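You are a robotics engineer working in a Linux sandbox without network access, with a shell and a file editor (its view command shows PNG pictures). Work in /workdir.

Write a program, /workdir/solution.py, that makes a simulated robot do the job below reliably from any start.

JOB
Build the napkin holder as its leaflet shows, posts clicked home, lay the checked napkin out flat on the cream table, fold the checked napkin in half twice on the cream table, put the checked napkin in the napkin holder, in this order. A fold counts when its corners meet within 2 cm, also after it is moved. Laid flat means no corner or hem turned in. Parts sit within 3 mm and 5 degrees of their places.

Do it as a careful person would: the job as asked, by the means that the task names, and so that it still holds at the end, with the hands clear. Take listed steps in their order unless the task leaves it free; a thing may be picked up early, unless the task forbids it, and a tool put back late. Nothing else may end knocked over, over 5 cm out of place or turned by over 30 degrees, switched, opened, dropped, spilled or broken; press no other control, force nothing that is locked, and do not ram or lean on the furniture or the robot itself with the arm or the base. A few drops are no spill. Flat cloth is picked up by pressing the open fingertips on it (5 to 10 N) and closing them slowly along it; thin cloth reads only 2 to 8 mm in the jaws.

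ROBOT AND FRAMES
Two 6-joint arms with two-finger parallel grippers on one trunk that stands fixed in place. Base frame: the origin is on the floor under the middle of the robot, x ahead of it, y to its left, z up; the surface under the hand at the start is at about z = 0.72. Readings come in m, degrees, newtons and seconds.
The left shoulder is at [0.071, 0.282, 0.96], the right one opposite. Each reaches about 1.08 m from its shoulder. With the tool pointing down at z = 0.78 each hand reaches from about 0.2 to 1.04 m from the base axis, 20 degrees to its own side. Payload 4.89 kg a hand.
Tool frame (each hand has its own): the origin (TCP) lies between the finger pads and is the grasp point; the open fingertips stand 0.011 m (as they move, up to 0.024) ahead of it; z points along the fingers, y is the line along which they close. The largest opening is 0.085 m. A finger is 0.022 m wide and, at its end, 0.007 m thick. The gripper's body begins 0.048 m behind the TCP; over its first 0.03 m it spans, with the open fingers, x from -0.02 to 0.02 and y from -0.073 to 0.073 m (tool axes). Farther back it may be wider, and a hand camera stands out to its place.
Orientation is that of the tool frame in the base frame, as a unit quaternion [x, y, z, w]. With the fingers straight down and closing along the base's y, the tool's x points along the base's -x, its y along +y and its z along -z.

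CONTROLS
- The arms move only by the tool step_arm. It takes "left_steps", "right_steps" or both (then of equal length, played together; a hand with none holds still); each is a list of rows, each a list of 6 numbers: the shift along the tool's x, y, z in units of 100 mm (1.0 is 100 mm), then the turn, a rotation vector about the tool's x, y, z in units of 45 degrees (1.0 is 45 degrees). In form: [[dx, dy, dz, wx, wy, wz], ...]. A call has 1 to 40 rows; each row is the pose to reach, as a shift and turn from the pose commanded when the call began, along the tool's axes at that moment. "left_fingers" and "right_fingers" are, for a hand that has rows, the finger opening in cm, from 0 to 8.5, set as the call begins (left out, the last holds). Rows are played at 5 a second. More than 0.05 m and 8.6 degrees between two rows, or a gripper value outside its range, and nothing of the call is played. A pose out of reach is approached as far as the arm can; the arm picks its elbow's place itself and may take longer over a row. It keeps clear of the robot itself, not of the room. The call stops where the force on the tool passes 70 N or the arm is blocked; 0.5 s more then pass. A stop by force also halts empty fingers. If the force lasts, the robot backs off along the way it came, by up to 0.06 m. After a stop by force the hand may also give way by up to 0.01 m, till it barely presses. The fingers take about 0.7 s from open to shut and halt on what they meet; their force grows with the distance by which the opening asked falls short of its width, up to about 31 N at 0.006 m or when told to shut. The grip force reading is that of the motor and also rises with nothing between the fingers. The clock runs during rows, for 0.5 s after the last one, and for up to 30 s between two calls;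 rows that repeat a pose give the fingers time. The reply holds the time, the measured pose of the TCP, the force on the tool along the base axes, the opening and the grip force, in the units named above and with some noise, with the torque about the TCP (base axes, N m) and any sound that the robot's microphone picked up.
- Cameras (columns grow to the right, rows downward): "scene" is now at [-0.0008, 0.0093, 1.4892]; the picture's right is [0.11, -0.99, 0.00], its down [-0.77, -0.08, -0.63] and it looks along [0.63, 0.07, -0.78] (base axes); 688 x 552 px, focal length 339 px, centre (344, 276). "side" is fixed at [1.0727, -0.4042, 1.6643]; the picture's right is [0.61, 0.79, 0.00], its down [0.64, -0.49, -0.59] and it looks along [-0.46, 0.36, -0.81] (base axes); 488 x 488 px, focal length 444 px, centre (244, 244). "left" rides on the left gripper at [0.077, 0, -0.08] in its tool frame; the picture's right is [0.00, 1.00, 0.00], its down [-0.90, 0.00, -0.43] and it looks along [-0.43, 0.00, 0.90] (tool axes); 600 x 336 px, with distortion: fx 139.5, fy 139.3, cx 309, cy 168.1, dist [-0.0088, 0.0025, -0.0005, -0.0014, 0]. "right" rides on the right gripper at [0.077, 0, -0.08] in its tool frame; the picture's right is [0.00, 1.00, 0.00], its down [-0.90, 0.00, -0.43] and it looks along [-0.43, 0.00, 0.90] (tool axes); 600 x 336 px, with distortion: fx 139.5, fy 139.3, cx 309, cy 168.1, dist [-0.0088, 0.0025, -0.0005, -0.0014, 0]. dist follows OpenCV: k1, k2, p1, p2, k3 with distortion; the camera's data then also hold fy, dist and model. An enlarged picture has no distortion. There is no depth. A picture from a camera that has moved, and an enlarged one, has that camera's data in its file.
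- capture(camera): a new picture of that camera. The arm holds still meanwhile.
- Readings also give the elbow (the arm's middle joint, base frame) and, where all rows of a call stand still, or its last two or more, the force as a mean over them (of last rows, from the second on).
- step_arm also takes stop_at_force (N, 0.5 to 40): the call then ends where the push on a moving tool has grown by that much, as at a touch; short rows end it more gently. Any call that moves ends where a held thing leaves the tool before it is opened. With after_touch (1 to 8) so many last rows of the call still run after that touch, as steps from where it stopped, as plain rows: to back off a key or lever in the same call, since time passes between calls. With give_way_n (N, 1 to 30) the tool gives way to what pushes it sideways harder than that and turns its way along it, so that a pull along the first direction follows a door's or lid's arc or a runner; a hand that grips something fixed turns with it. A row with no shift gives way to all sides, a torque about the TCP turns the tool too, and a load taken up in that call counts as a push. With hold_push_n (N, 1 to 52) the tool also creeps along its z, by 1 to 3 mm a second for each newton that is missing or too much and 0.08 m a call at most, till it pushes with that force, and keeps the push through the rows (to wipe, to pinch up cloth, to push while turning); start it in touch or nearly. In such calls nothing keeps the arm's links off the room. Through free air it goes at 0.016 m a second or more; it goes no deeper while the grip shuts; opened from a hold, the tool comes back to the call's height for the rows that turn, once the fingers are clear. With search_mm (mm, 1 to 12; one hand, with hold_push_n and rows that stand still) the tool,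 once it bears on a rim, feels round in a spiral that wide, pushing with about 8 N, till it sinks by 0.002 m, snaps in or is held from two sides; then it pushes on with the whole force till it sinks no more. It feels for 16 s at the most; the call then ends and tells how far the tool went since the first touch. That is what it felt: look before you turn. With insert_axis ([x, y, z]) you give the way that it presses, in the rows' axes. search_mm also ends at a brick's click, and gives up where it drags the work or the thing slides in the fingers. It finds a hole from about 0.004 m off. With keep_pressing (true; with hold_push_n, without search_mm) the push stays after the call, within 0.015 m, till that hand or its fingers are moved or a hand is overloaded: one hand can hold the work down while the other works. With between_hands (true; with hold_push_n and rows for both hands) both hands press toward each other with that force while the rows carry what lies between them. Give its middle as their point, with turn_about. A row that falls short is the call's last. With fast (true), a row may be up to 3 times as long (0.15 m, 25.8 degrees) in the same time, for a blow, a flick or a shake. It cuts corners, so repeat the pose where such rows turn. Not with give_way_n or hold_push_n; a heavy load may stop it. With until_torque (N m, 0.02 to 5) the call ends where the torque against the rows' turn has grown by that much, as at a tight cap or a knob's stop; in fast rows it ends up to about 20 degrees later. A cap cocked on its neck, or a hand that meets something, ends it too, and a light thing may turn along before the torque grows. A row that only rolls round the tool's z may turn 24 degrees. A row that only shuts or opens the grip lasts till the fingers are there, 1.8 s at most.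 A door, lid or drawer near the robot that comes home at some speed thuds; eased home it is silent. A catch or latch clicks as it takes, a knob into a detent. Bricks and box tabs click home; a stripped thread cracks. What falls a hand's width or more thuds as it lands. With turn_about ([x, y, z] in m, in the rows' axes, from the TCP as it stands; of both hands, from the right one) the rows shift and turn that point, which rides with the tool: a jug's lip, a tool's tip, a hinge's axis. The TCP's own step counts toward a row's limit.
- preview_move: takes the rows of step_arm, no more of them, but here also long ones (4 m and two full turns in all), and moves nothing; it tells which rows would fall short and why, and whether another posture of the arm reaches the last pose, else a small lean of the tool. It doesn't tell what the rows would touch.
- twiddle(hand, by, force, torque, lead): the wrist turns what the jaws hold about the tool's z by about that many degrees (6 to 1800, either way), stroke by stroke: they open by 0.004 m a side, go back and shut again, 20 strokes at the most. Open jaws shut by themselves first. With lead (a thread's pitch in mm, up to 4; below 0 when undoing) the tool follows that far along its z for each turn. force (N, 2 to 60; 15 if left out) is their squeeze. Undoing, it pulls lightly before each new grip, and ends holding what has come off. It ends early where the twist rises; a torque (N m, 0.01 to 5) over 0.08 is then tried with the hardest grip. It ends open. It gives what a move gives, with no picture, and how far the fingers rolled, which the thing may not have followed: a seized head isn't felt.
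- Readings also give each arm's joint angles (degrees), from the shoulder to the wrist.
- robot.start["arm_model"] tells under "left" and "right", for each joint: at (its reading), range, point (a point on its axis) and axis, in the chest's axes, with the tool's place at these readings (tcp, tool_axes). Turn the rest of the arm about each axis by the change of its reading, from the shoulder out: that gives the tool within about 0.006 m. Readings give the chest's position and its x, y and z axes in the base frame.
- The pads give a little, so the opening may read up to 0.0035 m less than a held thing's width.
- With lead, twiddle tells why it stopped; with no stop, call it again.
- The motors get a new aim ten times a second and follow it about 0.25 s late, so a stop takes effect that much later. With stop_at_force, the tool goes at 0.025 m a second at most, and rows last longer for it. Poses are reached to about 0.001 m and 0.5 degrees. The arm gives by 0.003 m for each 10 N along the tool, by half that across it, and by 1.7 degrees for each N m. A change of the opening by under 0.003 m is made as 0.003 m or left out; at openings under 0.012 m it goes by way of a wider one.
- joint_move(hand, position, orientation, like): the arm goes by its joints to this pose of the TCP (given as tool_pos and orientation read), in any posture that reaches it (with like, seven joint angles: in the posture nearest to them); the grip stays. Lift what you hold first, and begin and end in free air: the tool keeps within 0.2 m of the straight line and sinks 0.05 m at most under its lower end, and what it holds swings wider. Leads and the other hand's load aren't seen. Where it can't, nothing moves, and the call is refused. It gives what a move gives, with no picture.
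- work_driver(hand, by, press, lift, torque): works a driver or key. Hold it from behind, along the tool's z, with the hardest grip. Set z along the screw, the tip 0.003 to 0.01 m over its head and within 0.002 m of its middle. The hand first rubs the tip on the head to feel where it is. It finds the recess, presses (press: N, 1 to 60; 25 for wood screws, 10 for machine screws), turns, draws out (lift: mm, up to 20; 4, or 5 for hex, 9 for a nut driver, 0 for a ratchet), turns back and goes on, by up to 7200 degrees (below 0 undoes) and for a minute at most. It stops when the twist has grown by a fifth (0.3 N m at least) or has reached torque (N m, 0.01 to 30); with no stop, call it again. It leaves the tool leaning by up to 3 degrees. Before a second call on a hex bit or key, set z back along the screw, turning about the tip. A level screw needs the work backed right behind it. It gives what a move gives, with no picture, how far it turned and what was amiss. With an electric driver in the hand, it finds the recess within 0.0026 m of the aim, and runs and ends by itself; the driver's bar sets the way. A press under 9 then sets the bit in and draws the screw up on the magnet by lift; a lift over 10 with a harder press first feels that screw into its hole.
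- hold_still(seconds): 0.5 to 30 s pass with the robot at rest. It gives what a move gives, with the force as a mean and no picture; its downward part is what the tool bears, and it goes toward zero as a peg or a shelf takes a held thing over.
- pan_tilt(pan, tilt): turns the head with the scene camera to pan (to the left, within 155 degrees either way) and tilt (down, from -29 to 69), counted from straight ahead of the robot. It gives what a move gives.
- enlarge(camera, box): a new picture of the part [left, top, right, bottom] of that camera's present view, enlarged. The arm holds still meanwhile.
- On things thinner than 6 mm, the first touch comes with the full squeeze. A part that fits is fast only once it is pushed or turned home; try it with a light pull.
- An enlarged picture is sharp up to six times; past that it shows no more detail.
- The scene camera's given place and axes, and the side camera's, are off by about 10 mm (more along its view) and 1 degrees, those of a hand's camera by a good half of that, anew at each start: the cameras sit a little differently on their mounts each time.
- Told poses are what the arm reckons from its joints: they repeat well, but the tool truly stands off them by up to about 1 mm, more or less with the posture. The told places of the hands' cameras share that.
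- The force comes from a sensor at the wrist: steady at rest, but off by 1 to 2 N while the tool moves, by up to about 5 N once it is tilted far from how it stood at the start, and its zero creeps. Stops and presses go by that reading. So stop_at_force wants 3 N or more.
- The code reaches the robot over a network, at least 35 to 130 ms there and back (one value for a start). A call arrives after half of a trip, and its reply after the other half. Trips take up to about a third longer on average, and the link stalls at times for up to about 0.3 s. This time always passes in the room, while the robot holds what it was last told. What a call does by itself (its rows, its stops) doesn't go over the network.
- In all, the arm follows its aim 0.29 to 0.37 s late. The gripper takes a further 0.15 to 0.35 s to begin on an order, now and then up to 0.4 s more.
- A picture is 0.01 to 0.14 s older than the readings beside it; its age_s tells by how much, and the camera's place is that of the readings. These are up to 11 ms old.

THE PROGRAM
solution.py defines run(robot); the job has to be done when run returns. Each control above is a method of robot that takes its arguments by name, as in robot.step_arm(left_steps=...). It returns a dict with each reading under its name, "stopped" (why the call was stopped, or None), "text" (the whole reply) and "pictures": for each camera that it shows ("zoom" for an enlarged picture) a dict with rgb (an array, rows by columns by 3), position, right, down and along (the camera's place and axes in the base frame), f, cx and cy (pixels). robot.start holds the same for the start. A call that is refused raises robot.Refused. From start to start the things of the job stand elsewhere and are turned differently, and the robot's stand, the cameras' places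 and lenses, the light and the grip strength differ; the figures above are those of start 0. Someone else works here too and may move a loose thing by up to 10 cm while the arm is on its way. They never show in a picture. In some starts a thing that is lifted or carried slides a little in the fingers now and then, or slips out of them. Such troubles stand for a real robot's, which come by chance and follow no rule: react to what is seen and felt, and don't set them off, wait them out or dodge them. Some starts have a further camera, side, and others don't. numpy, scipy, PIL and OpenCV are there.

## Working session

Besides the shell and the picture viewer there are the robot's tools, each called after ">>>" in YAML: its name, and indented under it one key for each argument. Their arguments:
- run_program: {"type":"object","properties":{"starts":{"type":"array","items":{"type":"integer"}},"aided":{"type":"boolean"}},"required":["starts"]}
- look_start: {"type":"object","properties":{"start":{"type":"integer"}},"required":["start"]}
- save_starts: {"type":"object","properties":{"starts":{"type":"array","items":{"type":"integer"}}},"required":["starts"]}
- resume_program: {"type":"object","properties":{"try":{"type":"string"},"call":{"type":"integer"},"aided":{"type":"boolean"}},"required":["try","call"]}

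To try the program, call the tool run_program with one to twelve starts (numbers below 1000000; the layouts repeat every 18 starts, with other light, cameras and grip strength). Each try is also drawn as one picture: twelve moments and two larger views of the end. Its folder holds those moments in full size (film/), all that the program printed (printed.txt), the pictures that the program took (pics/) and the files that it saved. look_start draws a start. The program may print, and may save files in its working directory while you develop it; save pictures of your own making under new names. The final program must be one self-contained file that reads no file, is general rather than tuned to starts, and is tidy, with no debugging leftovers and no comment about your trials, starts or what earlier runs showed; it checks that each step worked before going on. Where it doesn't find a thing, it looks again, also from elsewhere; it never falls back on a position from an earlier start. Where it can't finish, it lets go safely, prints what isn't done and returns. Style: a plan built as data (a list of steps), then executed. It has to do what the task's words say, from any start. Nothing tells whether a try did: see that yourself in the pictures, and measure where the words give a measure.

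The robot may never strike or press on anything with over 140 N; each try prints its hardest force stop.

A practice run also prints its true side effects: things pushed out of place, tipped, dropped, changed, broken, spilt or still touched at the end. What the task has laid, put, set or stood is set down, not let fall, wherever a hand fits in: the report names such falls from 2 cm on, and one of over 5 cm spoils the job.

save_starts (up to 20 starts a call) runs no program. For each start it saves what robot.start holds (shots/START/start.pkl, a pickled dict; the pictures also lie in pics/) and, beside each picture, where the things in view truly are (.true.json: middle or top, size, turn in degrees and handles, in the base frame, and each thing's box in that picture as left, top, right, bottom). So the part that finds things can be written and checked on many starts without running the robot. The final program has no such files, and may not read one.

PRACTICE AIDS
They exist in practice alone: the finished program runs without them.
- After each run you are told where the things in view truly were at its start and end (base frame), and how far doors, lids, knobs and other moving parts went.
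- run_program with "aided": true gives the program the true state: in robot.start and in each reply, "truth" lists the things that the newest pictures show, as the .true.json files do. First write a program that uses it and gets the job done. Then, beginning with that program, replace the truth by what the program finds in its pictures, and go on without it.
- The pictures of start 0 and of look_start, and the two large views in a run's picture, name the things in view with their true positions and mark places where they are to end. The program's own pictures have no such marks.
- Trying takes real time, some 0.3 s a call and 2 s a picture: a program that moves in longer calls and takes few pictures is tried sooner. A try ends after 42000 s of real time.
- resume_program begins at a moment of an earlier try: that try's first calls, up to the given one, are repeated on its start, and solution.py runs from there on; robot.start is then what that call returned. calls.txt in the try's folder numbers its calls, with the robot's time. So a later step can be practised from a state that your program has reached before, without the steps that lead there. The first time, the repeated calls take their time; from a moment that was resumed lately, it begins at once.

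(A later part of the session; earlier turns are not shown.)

```bash
cd /workdir && cat src/cloth.py
```

```text
# ---------------------------------------------------------------- a place for the napkin

AHEAD, LEFT = vec(1, 0, 0), vec(0, 1, 0)
SIDES = {"left": 1, "right": -1}


def look_down(bench, middle, distance, half=None):
    """A picture from as straight above the place as either hand's camera can get."""
    options, blocks = [], bench.blocks()
    for hand, yaw, lean in itertools.product(HANDS, (0, 90, -90, 170, -170), range(0, 60, 10)):
        root = bench.rig.arms[hand].root
        axes = turn(direction(heading(middle - root) - 90), lean) @ facing(yaw)
        tool = bench.eyes[hand].aim(middle, distance, axes, 0.07)
        if bench.room(hand, tool, 0.085, blocks) > 0.02:
            options.append((lean + abs(yaw) / 40 + 3 * norm(middle - root), hand, tool))
    if not options:
        raise Trouble("no camera gets over that place")
    _, hand, tool = min(options, key=lambda option: option[0])
    bench.take_over(hand)
    bench.travel(hand, tool, fingers=0.085)
    return bench.eyes[hand].look(None if half is None else area(middle, half, 0))


def map_table(bench):
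    """A plan of the table, and which of its cells are bare or bear only the holder or the napkin."""
    plan = Plan(bench.holder[:3, 3], 0.9, 0.01)
    free = on_holder(bench, plan.grid(), 0.03)
    for y in (-0.35, 0, 0.4):
        view = look_down(bench, at_height(bench.holder[:3, 3] + LEFT * y, TABLE), 0.5)
        maps = colour_maps(view)
        free |= plan.draw(view, maps["table"]) > 0.5
        free |= ndimage.binary_dilation(plan.draw(view, maps["napkin"]) > 0.5, iterations=3)
        dbg(view, 'map')
    return plan, ndimage.binary_closing(free, iterations=2) & (inside(bench.table, plan.grid()) > 0)


def on_holder(bench, points, margin):
    return np.abs(apply(np.linalg.inv(bench.holder), points)[..., :2]).max(-1) < SLAB.half[0] + margin


def strain(bench, spot):
    """How awkward it is for the arms to work on a napkin that is spread out about the spot."""
    total = 0.0
    for hand, side in SIDES.items():
        near, far = (norm(at_height(spot + vec(x, side * SIDE / 2, 0) - bench.rig.arms[hand].root, 0))
                     for x in (-SIDE / 2, SIDE / 2))
        total += (max(0, far - 0.8) / 0.1) ** 2 + (max(0, 0.42 - near) / 0.07) ** 2
    return total + (max(0, 0.52 - spot[0]) / 0.06) ** 2 + (max(0, abs(spot[1]) - 0.12) / 0.1) ** 2


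def make_room(bench):
    """Choose a free spot for the napkin that both hands reach, and slide the holder to the right of it."""
    bench.heap = None
    check_holder(bench)
    plan, free = map_table(bench)
    places, holder = plan.grid(), bench.holder[:3, 3]
    behind = places[~free & (inside(bench.table, places) > 0.04) & (places[..., 0] > bench.back)]
    bench.back_end = behind[:, 1].max(initial=-2.0) + 0.03

    def clear(middle, half):
        low, high = (np.rint(plan.cells(middle + side * vec(*half, 0))).astype(int) for side in (-1, 1))
        return min(low) >= 0 and free[low[0]:high[0] + 1, low[1]:high[1] + 1].mean() > 0.995

    runs = [run for run in np.arange(0, 0.6, 0.01) if clear(holder - LEFT * (run + 0.15), (0.1, 0.03))]
    run = 0.01 * sum(np.isclose(runs, 0.01 * np.arange(len(runs))))
    spots = [spot for spot in places[free] if holder[1] - run < spot[1] - 0.36 and clear(spot, (0.17, 0.21))]
    if not spots:
        raise Trouble("there is no room on the table for the napkin")

    def cost(spot):
        shift = max(0, holder[1] - spot[1] + 0.41)
        return strain(bench, spot) + shift + 40 * max(0, shift - run) + 2 * (not clear(spot, (0.18, 0.24)))

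    bench.spot = min(spots, key=cost)
    shift = min(run, holder[1] - bench.spot[1] + 0.41)
    note('room', bench.spot, 'run', run, 'shift', shift, 'back', bench.back, bench.back_end, 'holder', holder)
    dbg_map(free)
    if shift > 0.02:
        pull_holder(bench, RIGHT_SLAT, -LEFT * shift)


def handy(bench, leeway):
    """The place, within the leeway of the spot, where something smaller than the whole napkin is best reached."""
    return bench.spot + AHEAD * np.clip(min(0.63, bench.back - 0.1) - bench.spot[0], -leeway, leeway)


def see_napkin(bench):
    """The napkin's outline on the table; where it is not all in view, the camera follows it or searches."""
    places = [bench.spot + LEFT * y for y in (0, 0.3, -0.3, -0.6)]
    middle, distance = bench.napkin if bench.napkin is not None else places[1], 0.46

    def allowed(points):
        hidden = (points[..., 0] > bench.back + 0.01) & (points[..., 1] < bench.back_end - 0.03)
        return (inside(bench.table, points) > -0.02) & ~on_holder(bench, points, 0.005) & ~hidden

    for _ in range(6):
        view = look_down(bench, middle, distance, 0.55 * distance)
        napkin, whole = trace(view, middle, allowed)
        dbg_cloth(bench, view, napkin, whole)
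        if whole and norm(napkin.middle - middle) < 0.12:
            bench.napkin = at_height(napkin.middle, TABLE)
            return napkin
        if napkin is None and not places:
            break
        middle = places.pop(0) if napkin is None else at_height(napkin.middle, TABLE)
        distance = min(distance + 0.04, 0.56)
    raise Trouble("the napkin does not show on the table")


# ---------------------------------------------------------------- hands on cloth

def touching(point, axes, opening=0.0):
    """The tool pose whose fingertips stand over the point, with their lowest edge at its height."""
    drop = 0.011 * abs(axes[2, 0]) + (opening / 2 + 0.007) * abs(axes[2, 1])
    return pose(point + UP * drop - axes[:, 2] * tip_reach(opening), axes)


def fingertips(bench, hand):
    return apply(bench.rig.tool(hand), UP * tip_reach(bench.rig.opening(hand)))


def reaching(bench, hand, point, axes, opening=0.0):
    """Like touching, with the tool swung out of these axes as little as the arm needs."""
    arm = bench.rig.arms[hand]
    pivot = direction(heading(point - arm.root) - 90)
    tools = [touching(point, turn(pivot, swing) @ axes, opening) for swing in (0, 10, -10, 20, -20, 30, 40, 50, 60)]
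    return next((tool for tool in tools if arm.margin(tool) > 9), max(tools, key=arm.margin))


def contacts(bench, hand, point, across, yaw, opening):
    """The poses, cheapest first with their cost, that put both fingertips on the table about the point, to close
    along `across`; `yaw` is the turn of the hand that is preferred."""
    found, arm, blocks = [], bench.rig.arms[hand], bench.blocks()[1:]
    for side, tilt in itertools.product((90, -90), (0, 15, -15, 28, -28, 40, -40)):
        axes = facing(heading(across) + side, tilt)
        tool = touching(at_height(point - axes[:, 0] * 0.011 * np.sign(tilt), TABLE), axes, opening)
        if min(bench.room(hand, shifted(tool, shift), 0.06, blocks) for shift in (across * 0.03, -across * 0.03, UP * 0.1)) > 0:
            found.append((abs(tilt) / 20 + (abs(arm.yaw(tool) - yaw) / 100) ** 2 + max(0, 12 - arm.margin(tool)) / 8, tool))
    return sorted(found, key=lambda contact: contact[0])


def apart(bench, tools):
    """The least distance between the two hands and arms in these poses."""
    balls = []
    for hand, tool in tools.items():
        own, joints = hand_balls(0.06), bench.rig.arms[hand].solve(tool)[1]
        links = np.linspace(joints[:-1], joints[1:], 5).reshape(-1, 3)
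        balls.append(np.r_[np.c_[apply(tool, own[:, :3]), own[:, 3]], np.c_[links, np.full(len(links), 0.065)]])
    first, second = balls[0][:, None], balls[1]
    return (np.linalg.norm((first - second)[..., :3], axis=2) - (first + second)[..., 3]).min()


def both_contacts(bench, points, acrosses, opening):
    """The cheapest pair of contacts for the two hands, with their cameras outside, as (cost, tools)."""
    turned = heading(points[0] - points[1]) - 90
    options = [contacts(bench, hand, point, across, turned - 90 * SIDES[hand], opening)[:4]
               for hand, point, across in zip(HANDS, points, acrosses)]
    for left, right in sorted(itertools.product(*options), key=lambda pair: pair[0][0] + pair[1][0]):
        tools = dict(zip(HANDS, (left[1], right[1])))
        if all(apart(bench, {hand: shifted(tools[hand], -across * drag) for hand, across in zip(HANDS, acrosses)}) > 0.012
               for drag in (0, opening / 2)):
            return left[0] + right[0], tools
    return np.inf, None


def hover(bench, tools, opening):
    """Bring one hand or both to 0.1 m over these poses."""
    rig = bench.rig
    if len(tools) == 1:
        bench.take_over(*tools)
    else:
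        across = unit(at_height((tools["left"] - tools["right"])[:3, 3], 0))
        for hand in sorted(HANDS, key=lambda hand: abs(rig.place(hand)[1])):
            waiting = apply(tools[hand], UP * TIP) + across * 0.08 * SIDES[hand] + UP * 0.14
            bench.travel(hand, reaching(bench, hand, waiting, tools[hand][:3, :3]), fingers=opening)
    for hand, tool in tools.items():
        bench.travel(hand, shifted(tool, UP * 0.1), fingers=opening)


def check_unmoved(bench, hand, napkin):
    """Make sure, from close by, that the napkin still lies as it was seen."""
    view, rim = bench.eyes[hand].look(napkin.rim), napkin.rim[::5]
    rim = rim[np.linalg.norm(rim - fingertips(bench, hand), axis=1) < 0.22]
    inward = np.array([unit(napkin.middle - point) for point in rim])
    within, beyond = blueness(view, rim + inward * 0.016), blueness(view, rim - inward * 0.016)
    wrong = np.sum(within < 0.1) + np.sum(beyond > 0.35)
    note('unmoved', wrong, np.isfinite(within).sum())
    if wrong > 0.2 * np.isfinite(within).sum():
        raise Trouble("the napkin is no longer where it was")


def press_on(bench, tools):
    """Lower the fingertips from above these poses till they press on the cloth."""
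    rig = bench.rig
    rig.follow({hand: [shifted(tool, UP * 0.025)] for hand, tool in tools.items()}, speed=0.12)
    rig.follow({hand: [shifted(tool, UP * 0.002)] for hand, tool in tools.items()}, speed=0.025, stop_at_force=6)
    rig.stay(list(tools), 4, hold_push_n=6)


def holding(bench, hand):
    return 0.0007 < bench.rig.opening(hand) < 0.02


def pinch(bench, tools, drags):
    """Pinch the cloth up; while it shuts, each hand moves by its drag."""
    rig = bench.rig
    press_on(bench, tools)
    longest = max(norm(drag) for drag in drags.values())
    rig.follow({hand: [shifted(rig.tool(hand), drags[hand])] for hand in tools}, speed=max(longest / 4, 0.001),
               rest=1, fingers=0, hold_push_n=6)
    note('pinch', [rig.opening(hand) for hand in tools])
    if not all(holding(bench, hand) for hand in tools):
        release(bench, list(tools), 0.06, UP * 0.012, UP * 0.1)
        raise Trouble("the fingers did not catch the cloth")


def release(bench, hands, opening, *shifts):
    """Open the fingers and draw them off the cloth."""
    rig = bench.rig
    rig.stay(hands, 5, fingers=opening)
    rig.follow({hand: [shifted(rig.tool(hand), shift) for shift in shifts] for hand in hands}, speed=0.1)


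def carry(bench, stops, speed):
    """Move the cloth through the stops, each a tool pose by hand."""
    reply = bench.rig.follow({hand: [stop[hand] for stop in stops] for hand in stops[0]}, speed=speed)
    if reply["stopped"] or not all(holding(bench, hand) for hand in stops[0]):
        raise Trouble("the cloth has slipped from the fingers")


def leaning(way, degrees):
    """The turn that swings the fingertips back against that way."""
    return turn(direction(heading(way) + 90), degrees)


def abreast(bench, middle, half, bearing, axes, opening=0.0):
    """Poses for hands that hold the cloth at `half` from the middle, on a line of that bearing; `axes` is by hand."""
    flare = (len(axes) - 1) * max(0, 0.095 - half) * 330
    return {hand: reaching(bench, hand, middle + direction(bearing) * half * SIDES[hand],
                           leaning(direction(bearing), flare * SIDES[hand]) @ axes[hand], opening) for hand in axes}


def held_line(bench, hands):
    """The middle, on the table, of what the hands hold, half their distance and the bearing of the line between."""
    first, last = (at_height(fingertips(bench, hand), TABLE) for hand in (hands[0], hands[-1]))
    return (first + last) / 2, norm(first - last) / 2, heading(first - last)


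def put_cloth_down(bench):
    """Lay whatever cloth the hands still hold on the free spot, and let go."""
    rig = bench.rig
    hands = [hand for hand in HANDS if holding(bench, hand)]
    if not hands:
        return
    for hand in set(HANDS) - set(hands):
        rig.nudge(hand, UP * 0.08)
        bench.park(hand)
    middle, half, bearing = held_line(bench, hands)
    axes, height = {hand: facing(rig.arms[hand].yaw(rig.tool(hand))) for hand in hands}, 0.42
    stops = [abreast(bench, place, half, bearing, axes, 0.06) for place in
             (middle + UP * height, bench.spot + vec(-0.12, 0, height), bench.spot + vec(0.08, 0, 0.025))]
    for stop in stops:
        rig.follow({hand: [stop[hand]] for hand in hands}, speed=0.15)
    release(bench, hands, 0.06, UP * 0.12)
    bench.napkin, bench.trail, bench.folds = bench.spot, -AHEAD, 0


# ---------------------------------------------------------------- laying the napkin out flat

BITE = 0.055


def bites(bench, napkin, inset):
    """Where the fingers could pinch a tip of the outline, as (merit, tip, middle of the fingers, way out)."""
    found = []
    for (tip, out, sharpness), skew in itertools.product(napkin.tips(), (0, 30, -30)):
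        point = tip - out * inset
        out = turn(UP, skew) @ out
        point = point - out * BITE / 2
        while inside(bench.table, point + out * BITE / 2) < 0.012 and norm(point - tip) < 0.1:
            point = point - out * 0.005
        if napkin.depth(point - out * (BITE / 2 + 0.005))[0] > 0.004:
            trailing = 0 if bench.trail is None else ramp((tip - napkin.middle) @ bench.trail, -0.1, 0.2)
            found.append((sharpness + trailing + 2 * norm(tip - napkin.middle) - abs(skew) / 150, tip, point, out))
    return sorted(found, key=lambda bite: -bite[0])


def best_pair(bench, napkin, choices):
    """The two bites that most look like the ends of one hem, as (merit, tools, ways out)."""
    pairs, best, hemness = [], (-np.inf, None, None), {}
    for left, right in itertools.permutations(choices[:18], 2):
        chord, key = left[1] - right[1], (*left[1], *right[1])
        if abs(heading(chord) - 90) < 70 and 0.13 < norm(chord) < SIDE + 0.025:
            hemness[key] = hemness.get(key) or napkin.hemness(left[1], right[1])
            pairs.append((left[0] + right[0] + 1.5 * hemness[key] + 3 * norm(chord), left, right))
    for merit, left, right in sorted(pairs, key=lambda pair: -pair[0]):
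        if merit > best[0]:
            cost, tools = both_contacts(bench, (left[2], right[2]), (left[3], right[3]), BITE)
            best = max(best, (merit - 0.15 * cost, tools, dict(zip(HANDS, (left[3], right[3])))), key=lambda b: b[0])
    return best


def spread_with_one_hand(bench, choices):
    """Hang the napkin from one tip, which untangles it, and draw it out across the table."""
    options = [(0.3 * cost - merit, hand, tool, out) for merit, _, point, out in choices[:3] for hand in HANDS
               for cost, tool in contacts(bench, hand, point, out, 0, BITE)[:1]]
    if not options:
        raise Trouble("no hand reaches the napkin")
    _, hand, tool, out = min(options, key=lambda option: option[0])
    dbg_plan('one', {hand: tool})
    hover(bench, {hand: tool}, BITE)
    pinch(bench, {hand: tool}, {hand: -out * BITE / 2})
    way, start = -LEFT * SIDES[hand], held_line(bench, [hand])[0]
    middle = handy(bench, 0.04)
    axes = facing(bench.rig.arms[hand].yaw(tool))
    carry(bench, [{hand: reaching(bench, hand, start + UP * z, axes)} for z in (0.15, 0.3, 0.46)], 0.15)
    carry(bench, [{hand: reaching(bench, hand, middle + way * s + UP * z, facing(0), 0.06)}
                  for s, z in ((-0.23, 0.46), (-0.23, 0.39), (0.16, 0.04), (0.2, 0.018))], 0.15)
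    release(bench, [hand], 0.06, UP * 0.12)
    bench.napkin, bench.trail = middle, -way


def spread_with_both_hands(bench, tools, outs):
    """Hang the napkin taut between the hands and draw it onto the table, away from the robot."""
    rig, spot = bench.rig, bench.spot
    dbg_plan('two', tools)
    hover(bench, tools, BITE)
    pinch(bench, tools, {hand: -outs[hand] * BITE / 2 for hand in HANDS})
    start, half, bearing = held_line(bench, HANDS)
    yaws = {hand: rig.arms[hand].yaw(tools[hand]) for hand in HANDS}
    end = spot + AHEAD * 0.105
    hang = vec(max(end[0] - 0.4, 0.22), end[1], TABLE)
    above = vec(max(hang[0], spot[0] - 0.1), end[1], TABLE)

    def lifted(share, z):
        axes = {hand: facing(yaw + share * (-90 * SIDES[hand] - yaw)) for hand, yaw in yaws.items()}
        return abreast(bench, start + share * (above - start) + UP * z, half, bearing + share * (90 - bearing), axes)

    carry(bench, [lifted(0, 0.06), lifted(0.3, 0.2), lifted(0.65, 0.33), lifted(1, 0.41)], 0.15)
    rig.follow({hand: [shifted(rig.tool(hand), LEFT * side * max(0.17 - half, 0.01))] for hand, side in SIDES.items()},
               speed=0.025, stop_at_force=3)
    half = max(half, held_line(bench, HANDS)[1] - 0.004)
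    note('span', round(2 * half, 3))
    way = ((0, 0.41, 90), (0, 0.32, 90), (0.25, 0.25, 85), (0.5, 0.175, 75), (0.7, 0.115, 65), (0.9, 0.05, 55), (1, 0.008, 45))
    carry(bench, [abreast(bench, hang + share * (end - hang) + UP * z, half, 90,
                          {hand: facing(-yaw * side) for hand, side in SIDES.items()}, 0.06 * share) for share, z, yaw in way], 0.15)
    release(bench, HANDS, 0.06, UP * 0.12)
    bench.napkin, bench.trail = spot, -AHEAD


def spread(bench, napkin, first):
    """Take the napkin up by its tips and lay it out anew; it takes deeper bites where the fingers miss."""
    choices = bites(bench, napkin, 0.02 if first else 0.013)
    _, tools, outs = (0, None, None) if first else best_pair(bench, napkin, choices)
    if tools is None:
        spread_with_one_hand(bench, choices)
    else:
        spread_with_both_hands(bench, tools, outs)


def sweep(bench, napkin, gap, point, out):
    """Smooth the cloth out to the point: one fingertip holds it down while the other strokes outward."""
    rig, narrow, wide = bench.rig, 0.014, 0.084
    point = point + (napkin.corners.mean(0) - point - out * (out @ (napkin.corners.mean(0) - point))) * 0.06
    farthest = np.clip(2 * gap + 0.012, 0.068, 0.17)
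    for back in np.linspace(farthest, 0.068, 1 + int(np.ceil((farthest - 0.075) / 0.05))):
        start = point - out * (back - narrow / 2)
        options = [(cost + 2 * (rig.place(hand)[2] > TABLE + 0.2), hand, tool) for hand in HANDS
                   for cost, tool in contacts(bench, hand, start + out * 0.02, out, rig.arms[hand].yaw(rig.tool(hand)), narrow)[:1]]
        if not options:
            return
        _, hand, tool = min(options, key=lambda option: option[0])
        tool = shifted(tool, -out * 0.02)
        dbg_plan('sweep', {hand: tool})
        bench.take_over(hand)
        bench.travel(hand, shifted(tool, UP * 0.06), fingers=narrow)
        press_on(bench, {hand: tool})
        rig.nudge(hand, out * (wide - narrow) / 2, speed=0.015, fingers=wide, hold_push_n=6)
        rig.nudge(hand, UP * 0.06, speed=0.12)


def smooth(bench, napkin):
    """Sweep out what is turned in on top, for as long as that helps; the corners are always swept."""
    swept = False
    for _ in range(4):
        if not napkin.roughly_square or napkin.flat and swept:
            break
        gaps, chosen = napkin.gaps(), []
        for gap in sorted(gaps, key=lambda gap: -gap[0]):
            if gap[0] > 0.009 and all(norm(gap[1] - other[1]) > 0.1 for other in chosen):
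                chosen.append(gap)
        if not swept:
            chosen += [gap for gap in gaps[:4] if all(norm(gap[1] - other[1]) > 0.02 for other in chosen)]
        for gap in sorted(chosen, key=lambda gap: gap[1][1] < napkin.middle[1]):
            sweep(bench, napkin, *gap)
        before, napkin, swept = napkin, see_napkin(bench), True
        if napkin.share < before.share + 0.004 and not before.flat:
            break
    return napkin


def lay_flat(bench):
    """Spread and smooth the napkin, round by round, till its whole square shows."""
    bench.folds, napkin = 0, see_napkin(bench)
    for _ in range(12):
        napkin = smooth(bench, napkin)
        if napkin.flat and inside(bench.table, napkin.rim).min() > 0 and fold_line(bench, napkin) is not None:
            return
        try:
            spread(bench, napkin, bench.trail is None)
        except Trouble as trouble:
            note('TROUBLE', trouble)
            put_cloth_down(bench)
        napkin = see_napkin(bench)
    raise Trouble("the napkin does not come flat")


# ---------------------------------------------------------------- folding it and putting it away

FOLD_BITE = 0.06


def fold_line(bench, napkin):
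    """Poses for the two hands near the ends of the napkin's middle line, or None."""
    corners = napkin.corners
    k = int(np.argmax((corners + np.roll(corners, -1, 0))[:, 1]))
    hems = [(corners[(k + i) % 4], corners[(k + i + 1) % 4]) for i in (0, 2)]
    ends = [(first + second) / 2 for first, second in hems]
    inward = unit(ends[1] - ends[0]) * 0.03
    return both_contacts(bench, (ends[0] + inward, ends[1] - inward), [unit(b - a) for a, b in hems], FOLD_BITE)[1]


def fold(bench, napkin, tools, middle, way):
    """Pinch up the napkin's middle line, so that its halves hang together, and lay it down that way about `middle`."""
    rig, hands = bench.rig, list(tools)
    dbg_plan('fold', tools)
    hover(bench, tools, FOLD_BITE)
    check_unmoved(bench, hands[0], napkin)
    pinch(bench, tools, {hand: np.zeros(3) for hand in hands})
    bench.folds = -1
    start, half, bearing = held_line(bench, hands)
    yaws = {hand: rig.arms[hand].yaw(tools[hand]) for hand in hands}
    carry(bench, [abreast(bench, start + UP * 0.19, half, bearing, {hand: facing(yaw) for hand, yaw in yaws.items()})], 0.12)
    axes = {hand: facing(yaw + wrap(heading(way) + 90 - yaw, 180)) for hand, yaw in yaws.items()}
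    carry(bench, [abreast(bench, middle + way * s + UP * z, half, 90, {hand: leaning(way, lean) @ axes[hand] for hand in hands})
                  for s, z, lean in ((-0.11, 0.19, 0), (-0.11, 0.16, 0), (-0.09, 0.125, 0), (0.02, 0.028, 20), (0.05, 0.008, 35))], 0.1)
    release(bench, hands, 0.02, way * 0.035 + UP * 0.02, way * 0.05 + UP * 0.1)
    bench.napkin, bench.trail = middle, -way


def fold_once(bench):
    napkin = see_napkin(bench)
    tools = fold_line(bench, napkin) if napkin.flat else None
    if tools is None:
        bench.folds = -1
        raise Trouble("the napkin no longer lies flat within reach")
    fold(bench, napkin, tools, handy(bench, 0.06) + AHEAD * 0.02, -AHEAD)
    if not see_napkin(bench).measures(SIDE, SIDE / 2):
        raise Trouble("the halves do not meet")
    bench.folds = 1


def fold_again(bench):
    napkin = see_napkin(bench)
    middle, long, _ = napkin.box()
    options = contacts(bench, "right", middle, unit(long), 0, FOLD_BITE) if napkin.measures(SIDE, SIDE / 2) else []
    if not options:
        bench.folds = -1
        raise Trouble("the napkin no longer lies folded within reach")
    fold(bench, napkin, {"right": options[0][1]}, handy(bench, 0.06), -LEFT)
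    if not see_napkin(bench).measures(SIDE / 2, SIDE / 2):
        raise Trouble("the quarters do not meet")
    bench.folds = 2


def scoop(bench, napkin):
    """Take the folded napkin by its last fold, with one finger slid underneath so that all layers are held."""
    rig, opening = bench.rig, 0.04
    middle, *sides = napkin.box()
    side = max(sides, key=lambda side: abs(side[1]))
    out = -unit(side) * np.sign(side[1])
    edge = napkin.rim[np.argmin(np.linalg.norm(napkin.rim - middle - out * norm(side) / 2, axis=1))]
    axes = leaning(out, 48) @ facing(heading(out) + 90)
    low = axes[:, 1] * -np.sign(axes[2, 1])

    def lower_finger(outside, height):
        point = at_height(edge + out * outside, TABLE + height)
        return pose(point - low * (opening / 2 + 0.007) - axes[:, 2] * tip_reach(opening), axes)

    if bench.room("right", lower_finger(0.03, 0.002), opening, bench.blocks()[1:]) < 0:
        bench.folds = -1
        raise Trouble("the hand can't get under the napkin's fold")
    hover(bench, {"right": lower_finger(0.03, 0)}, opening)
    check_unmoved(bench, "right", napkin)
    rig.move("right", lower_finger(0.03, 0.008), speed=0.1)
    rig.nudge("right", -UP * 0.015, speed=0.02, stop_at_force=3)
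    height = rig.place("right")[2] - lower_finger(0, 0)[2, 3] + 0.001
    rig.move("right", lower_finger(-0.014, height), speed=0.03)
    rig.stay("right", 4, fingers=0)
    note('scoop', round(height * 1000, 1), rig.opening("right"))
    if not holding(bench, "right"):
        release(bench, ["right"], opening, out * 0.04 + UP * 0.01, out * 0.04 + UP * 0.1)
        raise Trouble("the fingers did not catch the fold")
    return out


def see_into_holder(bench):
    """The outline of the napkin in the holder, or None."""
    view = look_down(bench, bench.holder[:3, 3], 0.36, 0.17)
    napkin, _ = trace(view, bench.holder[:3, 3], lambda points: on_holder(bench, points, 0.08), PLATE_TOP + 0.008)
    dbg_cloth(bench, view, napkin, True)
    return napkin


def put_away(bench):
    """Carry the folded napkin over to the holder and lay it in."""
    check_holder(bench, "right")
    napkin = see_napkin(bench)
    if not napkin.measures(SIDE / 2, SIDE / 2):
        bench.folds = -1
        raise Trouble("the napkin no longer lies folded")
    out = scoop(bench, napkin)
    bench.folds = -1

    def stops(origin, way, steps):
        return [{"right": reaching(bench, "right", origin + way * s + UP * z, leaning(way, lean) @ facing(heading(way) + 90))}
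                for s, z, lean in steps]

    carry(bench, stops(held_line(bench, ["right"])[0], out, ((-0.03, 0.06, 35), (-0.11, 0.19, 0), (-0.11, 0.25, 0))), 0.1)
    way = -bench.holder[:3, 1]
    carry(bench, stops(bench.holder[:3, 3], way, ((-0.075, 0.24, 0), (-0.075, 0.155, 0), (-0.06, 0.125, 0),
                                                  (0.04, 0.04, 15), (0.063, 0.018, 22))), 0.1)
    release(bench, ["right"], 0.02, way * 0.018 + UP * 0.045, way * 0.018 + UP * 0.12)
    napkin = see_into_holder(bench)
    if napkin is None or not on_holder(bench, napkin.rim, -0.018).all():
        raise Trouble("the napkin does not lie in the holder")
```

```bash
cd /workdir && cat src/bench.py src/dev.py
```

```text
# ---------------------------------------------------------------- the work place and the ways through it

def block(middle, half, axes=None):
    return pose(middle, axes), np.asarray(half, float)


def block_of(shape, frame):
    return frame @ pose(shape.middle), shape.half


def room_around(balls, blocks):
    """The least distance between balls, rows of (middle, radius), and blocks."""
    frames, halves = np.array([b[0] for b in blocks]), np.array([b[1] for b in blocks])
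    beyond = np.abs((balls[:, :3] - frames[:, None, :3, 3]) @ frames[:, :3, :3]) - halves[:, None]
    return float((np.linalg.norm(np.maximum(beyond, 0), axis=2) + np.minimum(beyond.max(2), 0) - balls[:, 3]).min())


@functools.cache
def hand_balls(opening):
    """Balls that fill the hand and its camera; the larger ones are oversized to keep them farther off."""
    tip, y = tip_reach(opening), opening / 2
    half = [(x, y + 0.0035, tip - z, 0.0035) for x in (-0.008, 0, 0.008) for z in (0.003, 0.011)]
    half += [(x, y + 0.007, tip - z, 0.007) for x in (-0.004, 0.004) for z in (0.021, 0.033)]
    half += [(0, y + 0.016, tip - 0.052, 0.016), (0, 0.045 + opening / 8, -0.064, 0.024), (0, 0.015, -0.068, 0.024)]
    middle = [(0, 0, -0.105, 0.048), (0, 0, -0.15, 0.052), (0, 0, -0.2, 0.055), (0.083, 0, -0.09, 0.027)]
    return np.array(half + [(x, -y, z, r) for x, y, z, r in half] + middle)


class Part:
    def __init__(self, shape, frame):
        self.shape, self.frame = shape, frame

    @property
    def place(self):
        return self.frame[:3, 3]


class Load:
    """A part in a hand: `frame` is its frame in the tool's, `origin` where it was taken from."""

    def __init__(self, part, hand, grip, frame):
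        self.shape, self.origin, self.hand, self.grip, self.frame = part.shape, part.frame, hand, grip, frame

    def tool(self, frame):
        """The tool pose that puts the part in that frame."""
        return frame @ np.linalg.inv(self.frame)


class Bench:
    """What is known of the table and the things on it; moves the hands past them."""

    def __init__(self, robot):
        self.rig = Rig(robot)
        self.eyes = {hand: Eye(self.rig, hand) for hand in HANDS}
        self.holder = self.table = self.heap = self.load = None
        self.back, self.back_end = 2.0, 2.0
        self.spot = self.napkin = None
        self.folds, self.trail = 0, None
        self.fitted, self.loose, self.clicked = {}, [], set()

    def things(self, skip=None):
        """The plate and the parts, as (shape, frame)."""
        if self.holder is None:
            return []
        return ([(PLATE, self.holder)] + [(shape, self.holder @ SEATS[seat]) for seat, shape in self.fitted.items()]
                + [(part.shape, part.frame) for part in self.loose if part is not skip])

    def blocks(self, skip=None):
        """All that the hands have to miss: table, trunk, whatever stands behind the work, and the things."""
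        lean = turn((0, 1, 0), 30)
        blocks = [block((1, 0, TABLE - 1), (2, 2, 1)), block((-0.2, 0, 0.5), (0.3, 0.5, 0.58)),
                  block(vec(self.back, self.back_end - 2, TABLE) + lean[:, 0], (1, 2, 0.33), lean)]
        blocks += [block_of(SLAB if shape is PLATE else shape, frame) for shape, frame in self.things(skip)]
        if self.holder is not None:
            blocks += [(self.holder @ pose(peg), vec(0.004, 0.004, 0.009)) for peg in PEGS]
        return blocks + ([] if self.heap is None else [self.heap])

    def room(self, hand, tool, opening, blocks, loaded=False):
        """The least distance of hand and wrist from the blocks; below 0 also where the arm can't take the pose."""
        arm = self.rig.arms[hand]
        if arm.margin(tool) < 4:
            return -1.0
        balls = hand_balls(round(opening, 3)).copy()
        if loaded and self.load is not None and self.load.hand == hand:
            balls = np.r_[balls, np.c_[apply(self.load.frame, self.load.shape.corners), np.full(8, 0.005)]]
        balls[:, :3] = apply(tool, balls[:, :3])
        other_arm = block(arm.root * (1, -1, 1) + (0.09, 0, 0.24), (0.13, 0.14, 0.35))
        return room_around(np.r_[balls, np.c_[arm.solve(tool)[1][2:], np.full(3, 0.075)]], blocks + [other_arm])

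    def passable(self, hand, stops, blocks):
        for begin, end in zip(stops, stops[1:]):
            between, angle = self.rig.arms[hand].line(begin, end)
            count = 2 + int(max(norm(end[:3, 3] - begin[:3, 3]) / 0.04, angle / 8))
            if min(self.room(hand, between(k / count), 0.06, blocks, True) for k in range(1, count)) < 0:
                return False
        return True

    def travel(self, hand, goal, fingers=None, speed=0.24):
        """Up, across and down to the goal, by the lowest way that is free."""
        here, blocks, root = self.rig.tool(hand), self.blocks(), self.rig.arms[hand].root
        for height, drawn_in in itertools.product((0.83, 0.92, 1.05), (False, True)):
            stops = [shifted(frame, UP * max(0, height - frame[2, 3])) for frame in (here, goal)]
            if drawn_in:
                out = heading(stops[0][:3, 3] + stops[1][:3, 3] - 2 * root)
                yaw = sum(self.rig.arms[hand].yaw(frame) for frame in stops) / 2
                stops.insert(1, pose(at_height(root + direction(out) * 0.5, height + 0.05), facing(yaw)))
            if self.passable(hand, stops, blocks):
                break
        else:
            raise Trouble(f"no free way for the {hand} hand")
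        stops = [b for a, b in zip([here] + stops, stops + [goal]) if not np.allclose(a, b)]
        reply = self.rig.move(hand, *stops or [goal], fingers=fingers, speed=speed)
        if reply["stopped"] or norm(self.rig.place(hand) - goal[:3, 3]) > 0.01:
            raise Trouble(f"the {hand} hand did not get there: {reply['stopped']}")

    def park(self, hand):
        side = 1 if hand == "left" else -1
        spot = vec(0.33, side * 0.75, 1.08)
        if norm(self.rig.place(hand) - spot) > 0.05:
            self.travel(hand, pose(spot, facing(side * 20)))

    def take_over(self, hand):
        """Get the other arm out of this one's way."""
        self.park(HANDS[hand == "left"])

    def viewpoint(self, hand, target, distance, yaw=0.0):
        """A pose from which the hand's camera sees the target from as straight above as the arm allows."""
        out, blocks = heading(target - self.rig.arms[hand].root), self.blocks()
        for lean in (-10, 0, 10, 20, 30, 40, 50):
            tool = self.eyes[hand].aim(target, distance, turn(direction(out - 90), lean) @ facing(yaw))
            if self.room(hand, tool, 0.085, blocks) > 0.02:
                return tool
        return None

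    def view(self, hand, points, distance, yaw=0.0):
        """Go and look at the points from above."""
        tool = self.viewpoint(hand, np.mean(points, axis=0), distance, yaw)
        if tool is None:
            raise Trouble(f"the {hand} hand's camera can't get there")
        self.take_over(hand)
        self.travel(hand, tool, fingers=0.085)
        return self.eyes[hand].look(points)

    def nearer_hand(self, place):
        return min(HANDS, key=lambda hand: abs(norm(at_height(place - self.rig.arms[hand].root, 0)) - 0.5))

    def supports(self, middle, half, cell):
        """Points of a grid about `middle` on the table or on the plate."""
        places = Plan(middle, half, cell).grid().reshape(-1, 3)
        places = places[inside(self.table, places) > -0.01]
        on_plate = np.abs(apply(np.linalg.inv(self.holder), places)[:, :2]).max(1) < SLAB.half[0]
        places[on_plate, 2] = self.holder[2, 3]
        return places


def area(middle, half, height=0.05):
    """The corners of a box that stands on the table."""
    return at_height(middle, TABLE + height / 2) + SIGNS * (half, half, height / 2)


# ---------------------------------------------------------------- grips and regrips

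SEATS = {("post", k): pose(PEGS[k] + UP * POST.half[2]) for k in range(4)}
SEATS |= {("slat", k): pose((PEGS[k] + PEGS[(k + 1) % 4]) / 2 + UP * 0.028, turn(UP, 90 * k)) for k in range(4)}
LEFT_SLAT, NEAR_SLAT, RIGHT_SLAT, FAR_SLAT = (("slat", k) for k in range(4))
SYMMETRIES = {POST: [pose((0, 0, 0), turn(UP, 90 * k)) for k in range(4)],
              SLAT: [np.diag([a, b, a * b, 1.0]) for a in (1, -1) for b in (1, -1)]}


class Grip:
    """A tool pose in a part's frame, as deep as the fingertips can go and stay within the part's outline."""

    def __init__(self, shape, closing, angle, shift=0.0, spare=0.003):
        y = np.eye(3)[closing]
        z = turn(y, angle) @ np.eye(3)[3 - closing]
        x, point = np.cross(y, z), vec(shift, 0, 0)
        ahead = np.abs(z) > 0.1
        depth = ((shape.half - spare - point * np.sign(z) - 0.011 * np.abs(x))[ahead] / np.abs(z[ahead])).min()
        self.frame = pose(point + z * (min(depth, 0.018) - TIP), np.column_stack([x, y, z]))
        self.width, self.centred = 2 * shape.half[closing], shift == 0
        self.cost = 12 * abs(shift) + 40 * (spare - 0.003)
        ends = apply(np.linalg.inv(self.frame), shape.corners) - (0.077, 0, -0.08)
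        self.cost += 0.6 * (np.degrees(np.arctan2(ends[:, 0], ends[:, 2])).max() > 21)


GRIPS = {POST: [Grip(POST, 1, quarter + angle) for quarter in (0, 90, 180, 270) for angle in (0, 20, 33, 45, 57, 70)],
         SLAT: [Grip(SLAT, 1, angle, shift, spare) for angle in (-40, -20, 0, 20, 40)
                for shift in (0, -0.03, 0.03, -0.06, 0.06) for spare in (0.006, 0.016)]}
PLAY = 0.011


def backed(tool, shape):
    """Where a hand waits and looks before it goes to that pose."""
    return shifted(tool, UP * (0.04 if shape is POST else 0.06) - tool[:3, 2] * 0.05)


def holds(bench, shape, frame, blocks, hands=HANDS):
    """The ways to hold a part that rests in that frame: (hand, grip) -> (cost, tool pose)."""
    found = {}
    for symmetry, grip in itertools.product(SYMMETRIES[shape], GRIPS[shape]):
        tool = frame @ symmetry @ grip.frame
        if abs(tool[2, 1]) > 0.3 or tool[2, 2] > -0.5:
            continue
        for hand in hands:
            arm, opening = bench.rig.arms[hand], grip.width + PLAY
            margin = arm.margin(shifted(tool, UP * 0.1))
            if margin < 6 or bench.room(hand, tool, opening, blocks) < 0.001 or arm.margin(backed(tool, shape)) < 6:
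                continue
            cost = (grip.cost + 1 + tool[2, 2] + max(0, 25 - margin) / 25 + 0.3 * (hand == "left")
                    + max(0, 0.012 - bench.room(hand, tool, opening, blocks[1:])) * 80)
            if cost < found.get((hand, grip), (np.inf,))[0]:
                found[hand, grip] = cost, tool
    return found


def best_leg(first, second):
    """The cheapest way to hold a part at both ends of a carry, as (cost, hand, grip, pick pose, put pose)."""
    legs = [(1 + first[key][0] + second[key][0], *key, first[key][1], second[key][1]) for key in first if key in second]
    return min(legs, key=lambda leg: leg[0], default=(np.inf,) + (None,) * 4)


def rests(bench, part, blocks):
    """Free frames in which the part could be put down for a new grip."""
    reach = norm(part.shape.half) + 0.03
    free = [place for place in bench.supports(bench.holder[:3, 3], 0.5, 0.05)
            if inside(bench.table, place) > reach and room_around(np.r_[place + UP * (reach + 0.002), reach][None], blocks) > 0
            and room_around(np.r_[place + UP * 0.013, reach][None], blocks[1:3] + blocks[4:]) > 0
            and abs(np.abs(apply(np.linalg.inv(bench.holder), place)[:2]).max() - SLAB.half[0]) > reach]
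    spots = []
    for place in sorted(free, key=lambda place: norm(place - part.place) + norm(place - bench.holder[:3, 3])):
        if len(spots) < 5 and all(norm(place - spot) > 0.12 for spot in spots):
            spots.append(place)
    kinds = [(np.eye(3), yaw) for yaw in range(0, 90 if part.shape is POST else 180, 30)]
    kinds += [(LYING, yaw) for yaw in range(0, 360, 30) if part.shape is POST]
    return [resting(part.shape, turn(UP, yaw) @ axes, spot) for spot in spots for axes, yaw in kinds]


def route(bench, part, goal):
    """The cheapest way to get the part to the goal, with up to two regrips: its cost, its first leg and
    whether that leg ends at the goal."""
    blocks = bench.blocks(skip=part)
    start, end = holds(bench, part.shape, part.frame, blocks), holds(bench, part.shape, goal, blocks)
    direct = best_leg(start, end)
    options = [(direct[0], direct, True)]
    if start and end and direct[0] > 4:
        stops = [holds(bench, part.shape, frame, blocks) for frame in rests(bench, part, blocks)]
        lasts = [best_leg(stop, end)[0] for stop in stops]
        for stop, last in zip(stops, lasts):
            first = best_leg(start, stop)
            if first[0] < np.inf:
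                last = min([last] + [best_leg(stop, other)[0] + more for other, more in zip(stops, lasts) if more < last])
                options.append((first[0] + last, first, False))
    return min(options, key=lambda option: option[0])
import os, time, pickle
np.set_printoptions(precision=4, suppress=True, linewidth=150)
START = int(os.getcwd().split('start')[-1].split('_')[0]) if 'start' in os.getcwd() else -1
T0 = time.time()
_call = Rig.call
def _logged(self, name, **k):
    r = _call(self, name, **k)
    self.n = getattr(self, 'n', 0) + 1
    extra = [l for l in r['text'].split('\n') if not l.startswith(('t:', 'left_', 'right_', 'chest', 'head', 'left j', 'right j')) and 'times; it has' not in l]
    with open('log.txt', 'a') as f:
        f.write(f"#{self.n} t={self.state['t']} real={time.time()-T0:.0f} {name} " + str({a: (len(b) if a.endswith('_steps') else b) for a, b in k.items()}) + ''.join(
            f" | {h[0]} {self.state[h+'_tool_pos']} F{self.state[h+'_ft_force']} o={self.state[h+'_opening']} g={self.state[h+'_gripper_force']}" for h in HANDS if h + '_steps' in k) + ' ' + ' / '.join(extra) + '\n')
    return r
Rig.call = _logged
def note(*a):
    with open('log.txt', 'a') as f:
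        print('   >>', *a, file=f)
def truth(rig, name):
    return [t for t in rig.state.get('truth', []) if t['name'] == name]
def snap(rig, cam, p, rad, tag):
    "dev picture about world point p"
    if cam in HANDS:
        c = dict(f=139.5, cx=309, cy=168); d = apply(np.linalg.inv(rig.tool(cam)), p) - vec(.077, 0, -.08)
        v = vec(d[1], d @ vec(-.903, 0, -.43), d @ vec(-.43, 0, .903)); W, H = 600, 336
    else:
        if not hasattr(rig, 'sc') or rig.sc[0] != rig.state['head pan, tilt']:
            rig.sc = rig.state['head pan, tilt'], rig.call('capture', camera='scene')['pictures']['scene']
        c = rig.sc[1]; d = p - c['position']; v = vec(d @ c['right'], d @ c['down'], d @ c['along']); H, W = c['rgb'].shape[:2]
    u = c['cx'] + c['f'] * v[0] / v[2]; w = c['cy'] + c['f'] * v[1] / v[2]; r = c['f'] * rad / v[2]
    rx = min(r * W / H, W / 2); r = min(r, H / 2); u = np.clip(u, rx, W - rx); w = np.clip(w, r, H - r)
    pic = rig.call('enlarge', camera=cam, box=[int(u - rx), int(w - r), int(u + rx), int(w + r)])['pictures']['zoom']
    cv2.imwrite(f's{rig.n:03d}_{tag}.png', pic['rgb'][:, :, ::-1])
    return pic
def dbg(view, tag, *things):
    global DBG
    DBG = globals().get('DBG', 0) + 1
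    k = 2 if tag == 'stock' else 1
    im = cv2.resize(view.rgb, None, fx=k, fy=k, interpolation=cv2.INTER_CUBIC)
    for shape, frame in things:
        for p in visible_edges(view, shape, frame, [t for t in things if t[0] is not shape])[1]:
            cv2.circle(im, (int((p[0] * k + (k - 1) / 2) * 8), int((p[1] * k + (k - 1) / 2) * 8)), 5, (0, 255, 0), -1, cv2.LINE_AA, 3)
    cv2.imwrite(f'd{DBG:03d}_{tag}.jpg', im[:, :, ::-1])
    pickle.dump((dict(rgb=view.rgb, told=view.told, frame=view.frame, f=view.f, centre=view.centre, white=view.white, fingers=[(s.boxes, f) for s, f in view.fingers]), [(s.boxes, f) for s, f in things]), open(f'd{DBG:03d}_{tag}.pkl', 'wb'))
    note('pic', DBG, tag)
LAST = {}
def _px(napkin, p):
    c = napkin.plan.cells(p); return int((napkin.plan.count - c[1]) * 2), int((napkin.plan.count - c[0]) * 2)
def dbg_cloth(bench, view, napkin, whole):
    global DBG
    DBG = globals().get('DBG', 0) + 1
    t = truth(bench.rig, 'checked napkin'); t = t[0] if t else None
    pickle.dump((dict(rgb=view.rgb, told=view.told, frame=view.frame, f=view.f, centre=view.centre, white=view.white, fingers=[(s.boxes, f) for s, f in view.fingers]), []), open(f'd{DBG:03d}_cloth.pkl', 'wb'))
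    pickle.dump(dict(truth=t, table=bench.table, holder=bench.holder, spot=bench.spot, trail=bench.trail, back=(bench.back, bench.back_end), middle=None if napkin is None else napkin.middle, call=bench.rig.n, fitted=list(bench.fitted), eyes={h: (e.mount, e.trim, e.white, e.lens.f, e.lens.centre) for h, e in bench.eyes.items()}, more={k: v for k, v in vars(bench).items() if k not in ('rig', 'eyes', 'fitted', 'loose', 'load')}), open(f'd{DBG:03d}_state.pk', 'wb'))
    if napkin is None:
        cv2.imwrite(f'c{DBG:03d}.jpg', view.rgb[:, :, ::-1]); return note('pic', DBG, 'no napkin')
    im = np.nan_to_num(napkin.plan.draw(view, view.rgb.astype(np.float32)))[::-1, ::-1, ::-1].astype(np.uint8)
    im = cv2.resize(im, None, fx=2, fy=2, interpolation=cv2.INTER_CUBIC)
    for p in napkin.rim[::3]: cv2.circle(im, _px(napkin, p), 1, (0, 255, 255), -1)
    sq = napkin.share > 0.6
    if sq: cv2.polylines(im, [np.array([_px(napkin, p) for p in napkin.corners])], True, (0, 160, 0), 1)
    for k, p in enumerate(t['own_corners'] if t else []): cv2.circle(im, _px(napkin, np.array(p)), 5, (0, 0, 255), 2); cv2.putText(im, str(k), _px(napkin, np.array(p) + (0.01, 0, 0)), 0, 0.6, (0, 0, 255), 2)
    _, a, b = napkin.box()
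    text = f"#{bench.rig.n} a={napkin.share:.3f} box={norm(a):.3f}x{norm(b):.3f}" + (f" gap={max(g[0] for g in napkin.gaps()):.3f} sq={int(napkin.roughly_square)}" if sq else '') + (f" open={t['lies_open']} top={t['top_z']}" if t else '')
    u, v = _px(napkin, napkin.middle); u, v = np.clip(u, 270, 630), np.clip(v, 270, 630)
    LAST.update(im=im, napkin=napkin, name=f'c{DBG:03d}.jpg', crop=(slice(v - 270, v + 270), slice(u - 270, u + 270)))
    cv2.putText(im, text, (u - 268, v + 262), 0, 0.48, (0, 0, 0), 3); cv2.putText(im, text, (u - 268, v + 262), 0, 0.48, (255, 255, 255), 1)
    cv2.imwrite(LAST['name'], im[LAST['crop']])
    c = np.array(t['own_corners']) if t else None
    note('cloth', DBG, text, '' if whole else 'CUT', '' if t is None else f"d={[round(1000 * norm(c[i] - c[j])) for i, j in ((0, 1), (1, 2), (2, 3), (3, 0), (0, 2), (1, 3))]} z={(1000 * (c[:, 2] - TABLE)).round().astype(int).tolist()}")
def dbg_plan(tag, tools):
    for hand, T in tools.items():
        p = apply(T, UP * 0.02); y = T[:3, 1] * (0.008 if tag == 'sweep' else 0.028)
        if LAST:
            cv2.line(LAST['im'], _px(LAST['napkin'], p - y), _px(LAST['napkin'], p + y), (255, 0, 255) if hand == 'left' else (0, 255, 0), 3)
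            cv2.imwrite(LAST['name'], LAST['im'][LAST['crop']])
    note(tag, [(h[0], T[:2, 3].round(3).tolist(), round(swing_and_yaw(T[:3, :3])[1]), round(np.degrees(np.arccos(min(1, -T[2, 2]))))) for h, T in tools.items()])
def dbg_map(free):
    cv2.imwrite('map.png', cv2.resize(free[::-1, ::-1].astype(np.uint8) * 255, None, fx=2, fy=2, interpolation=cv2.INTER_NEAREST))
```

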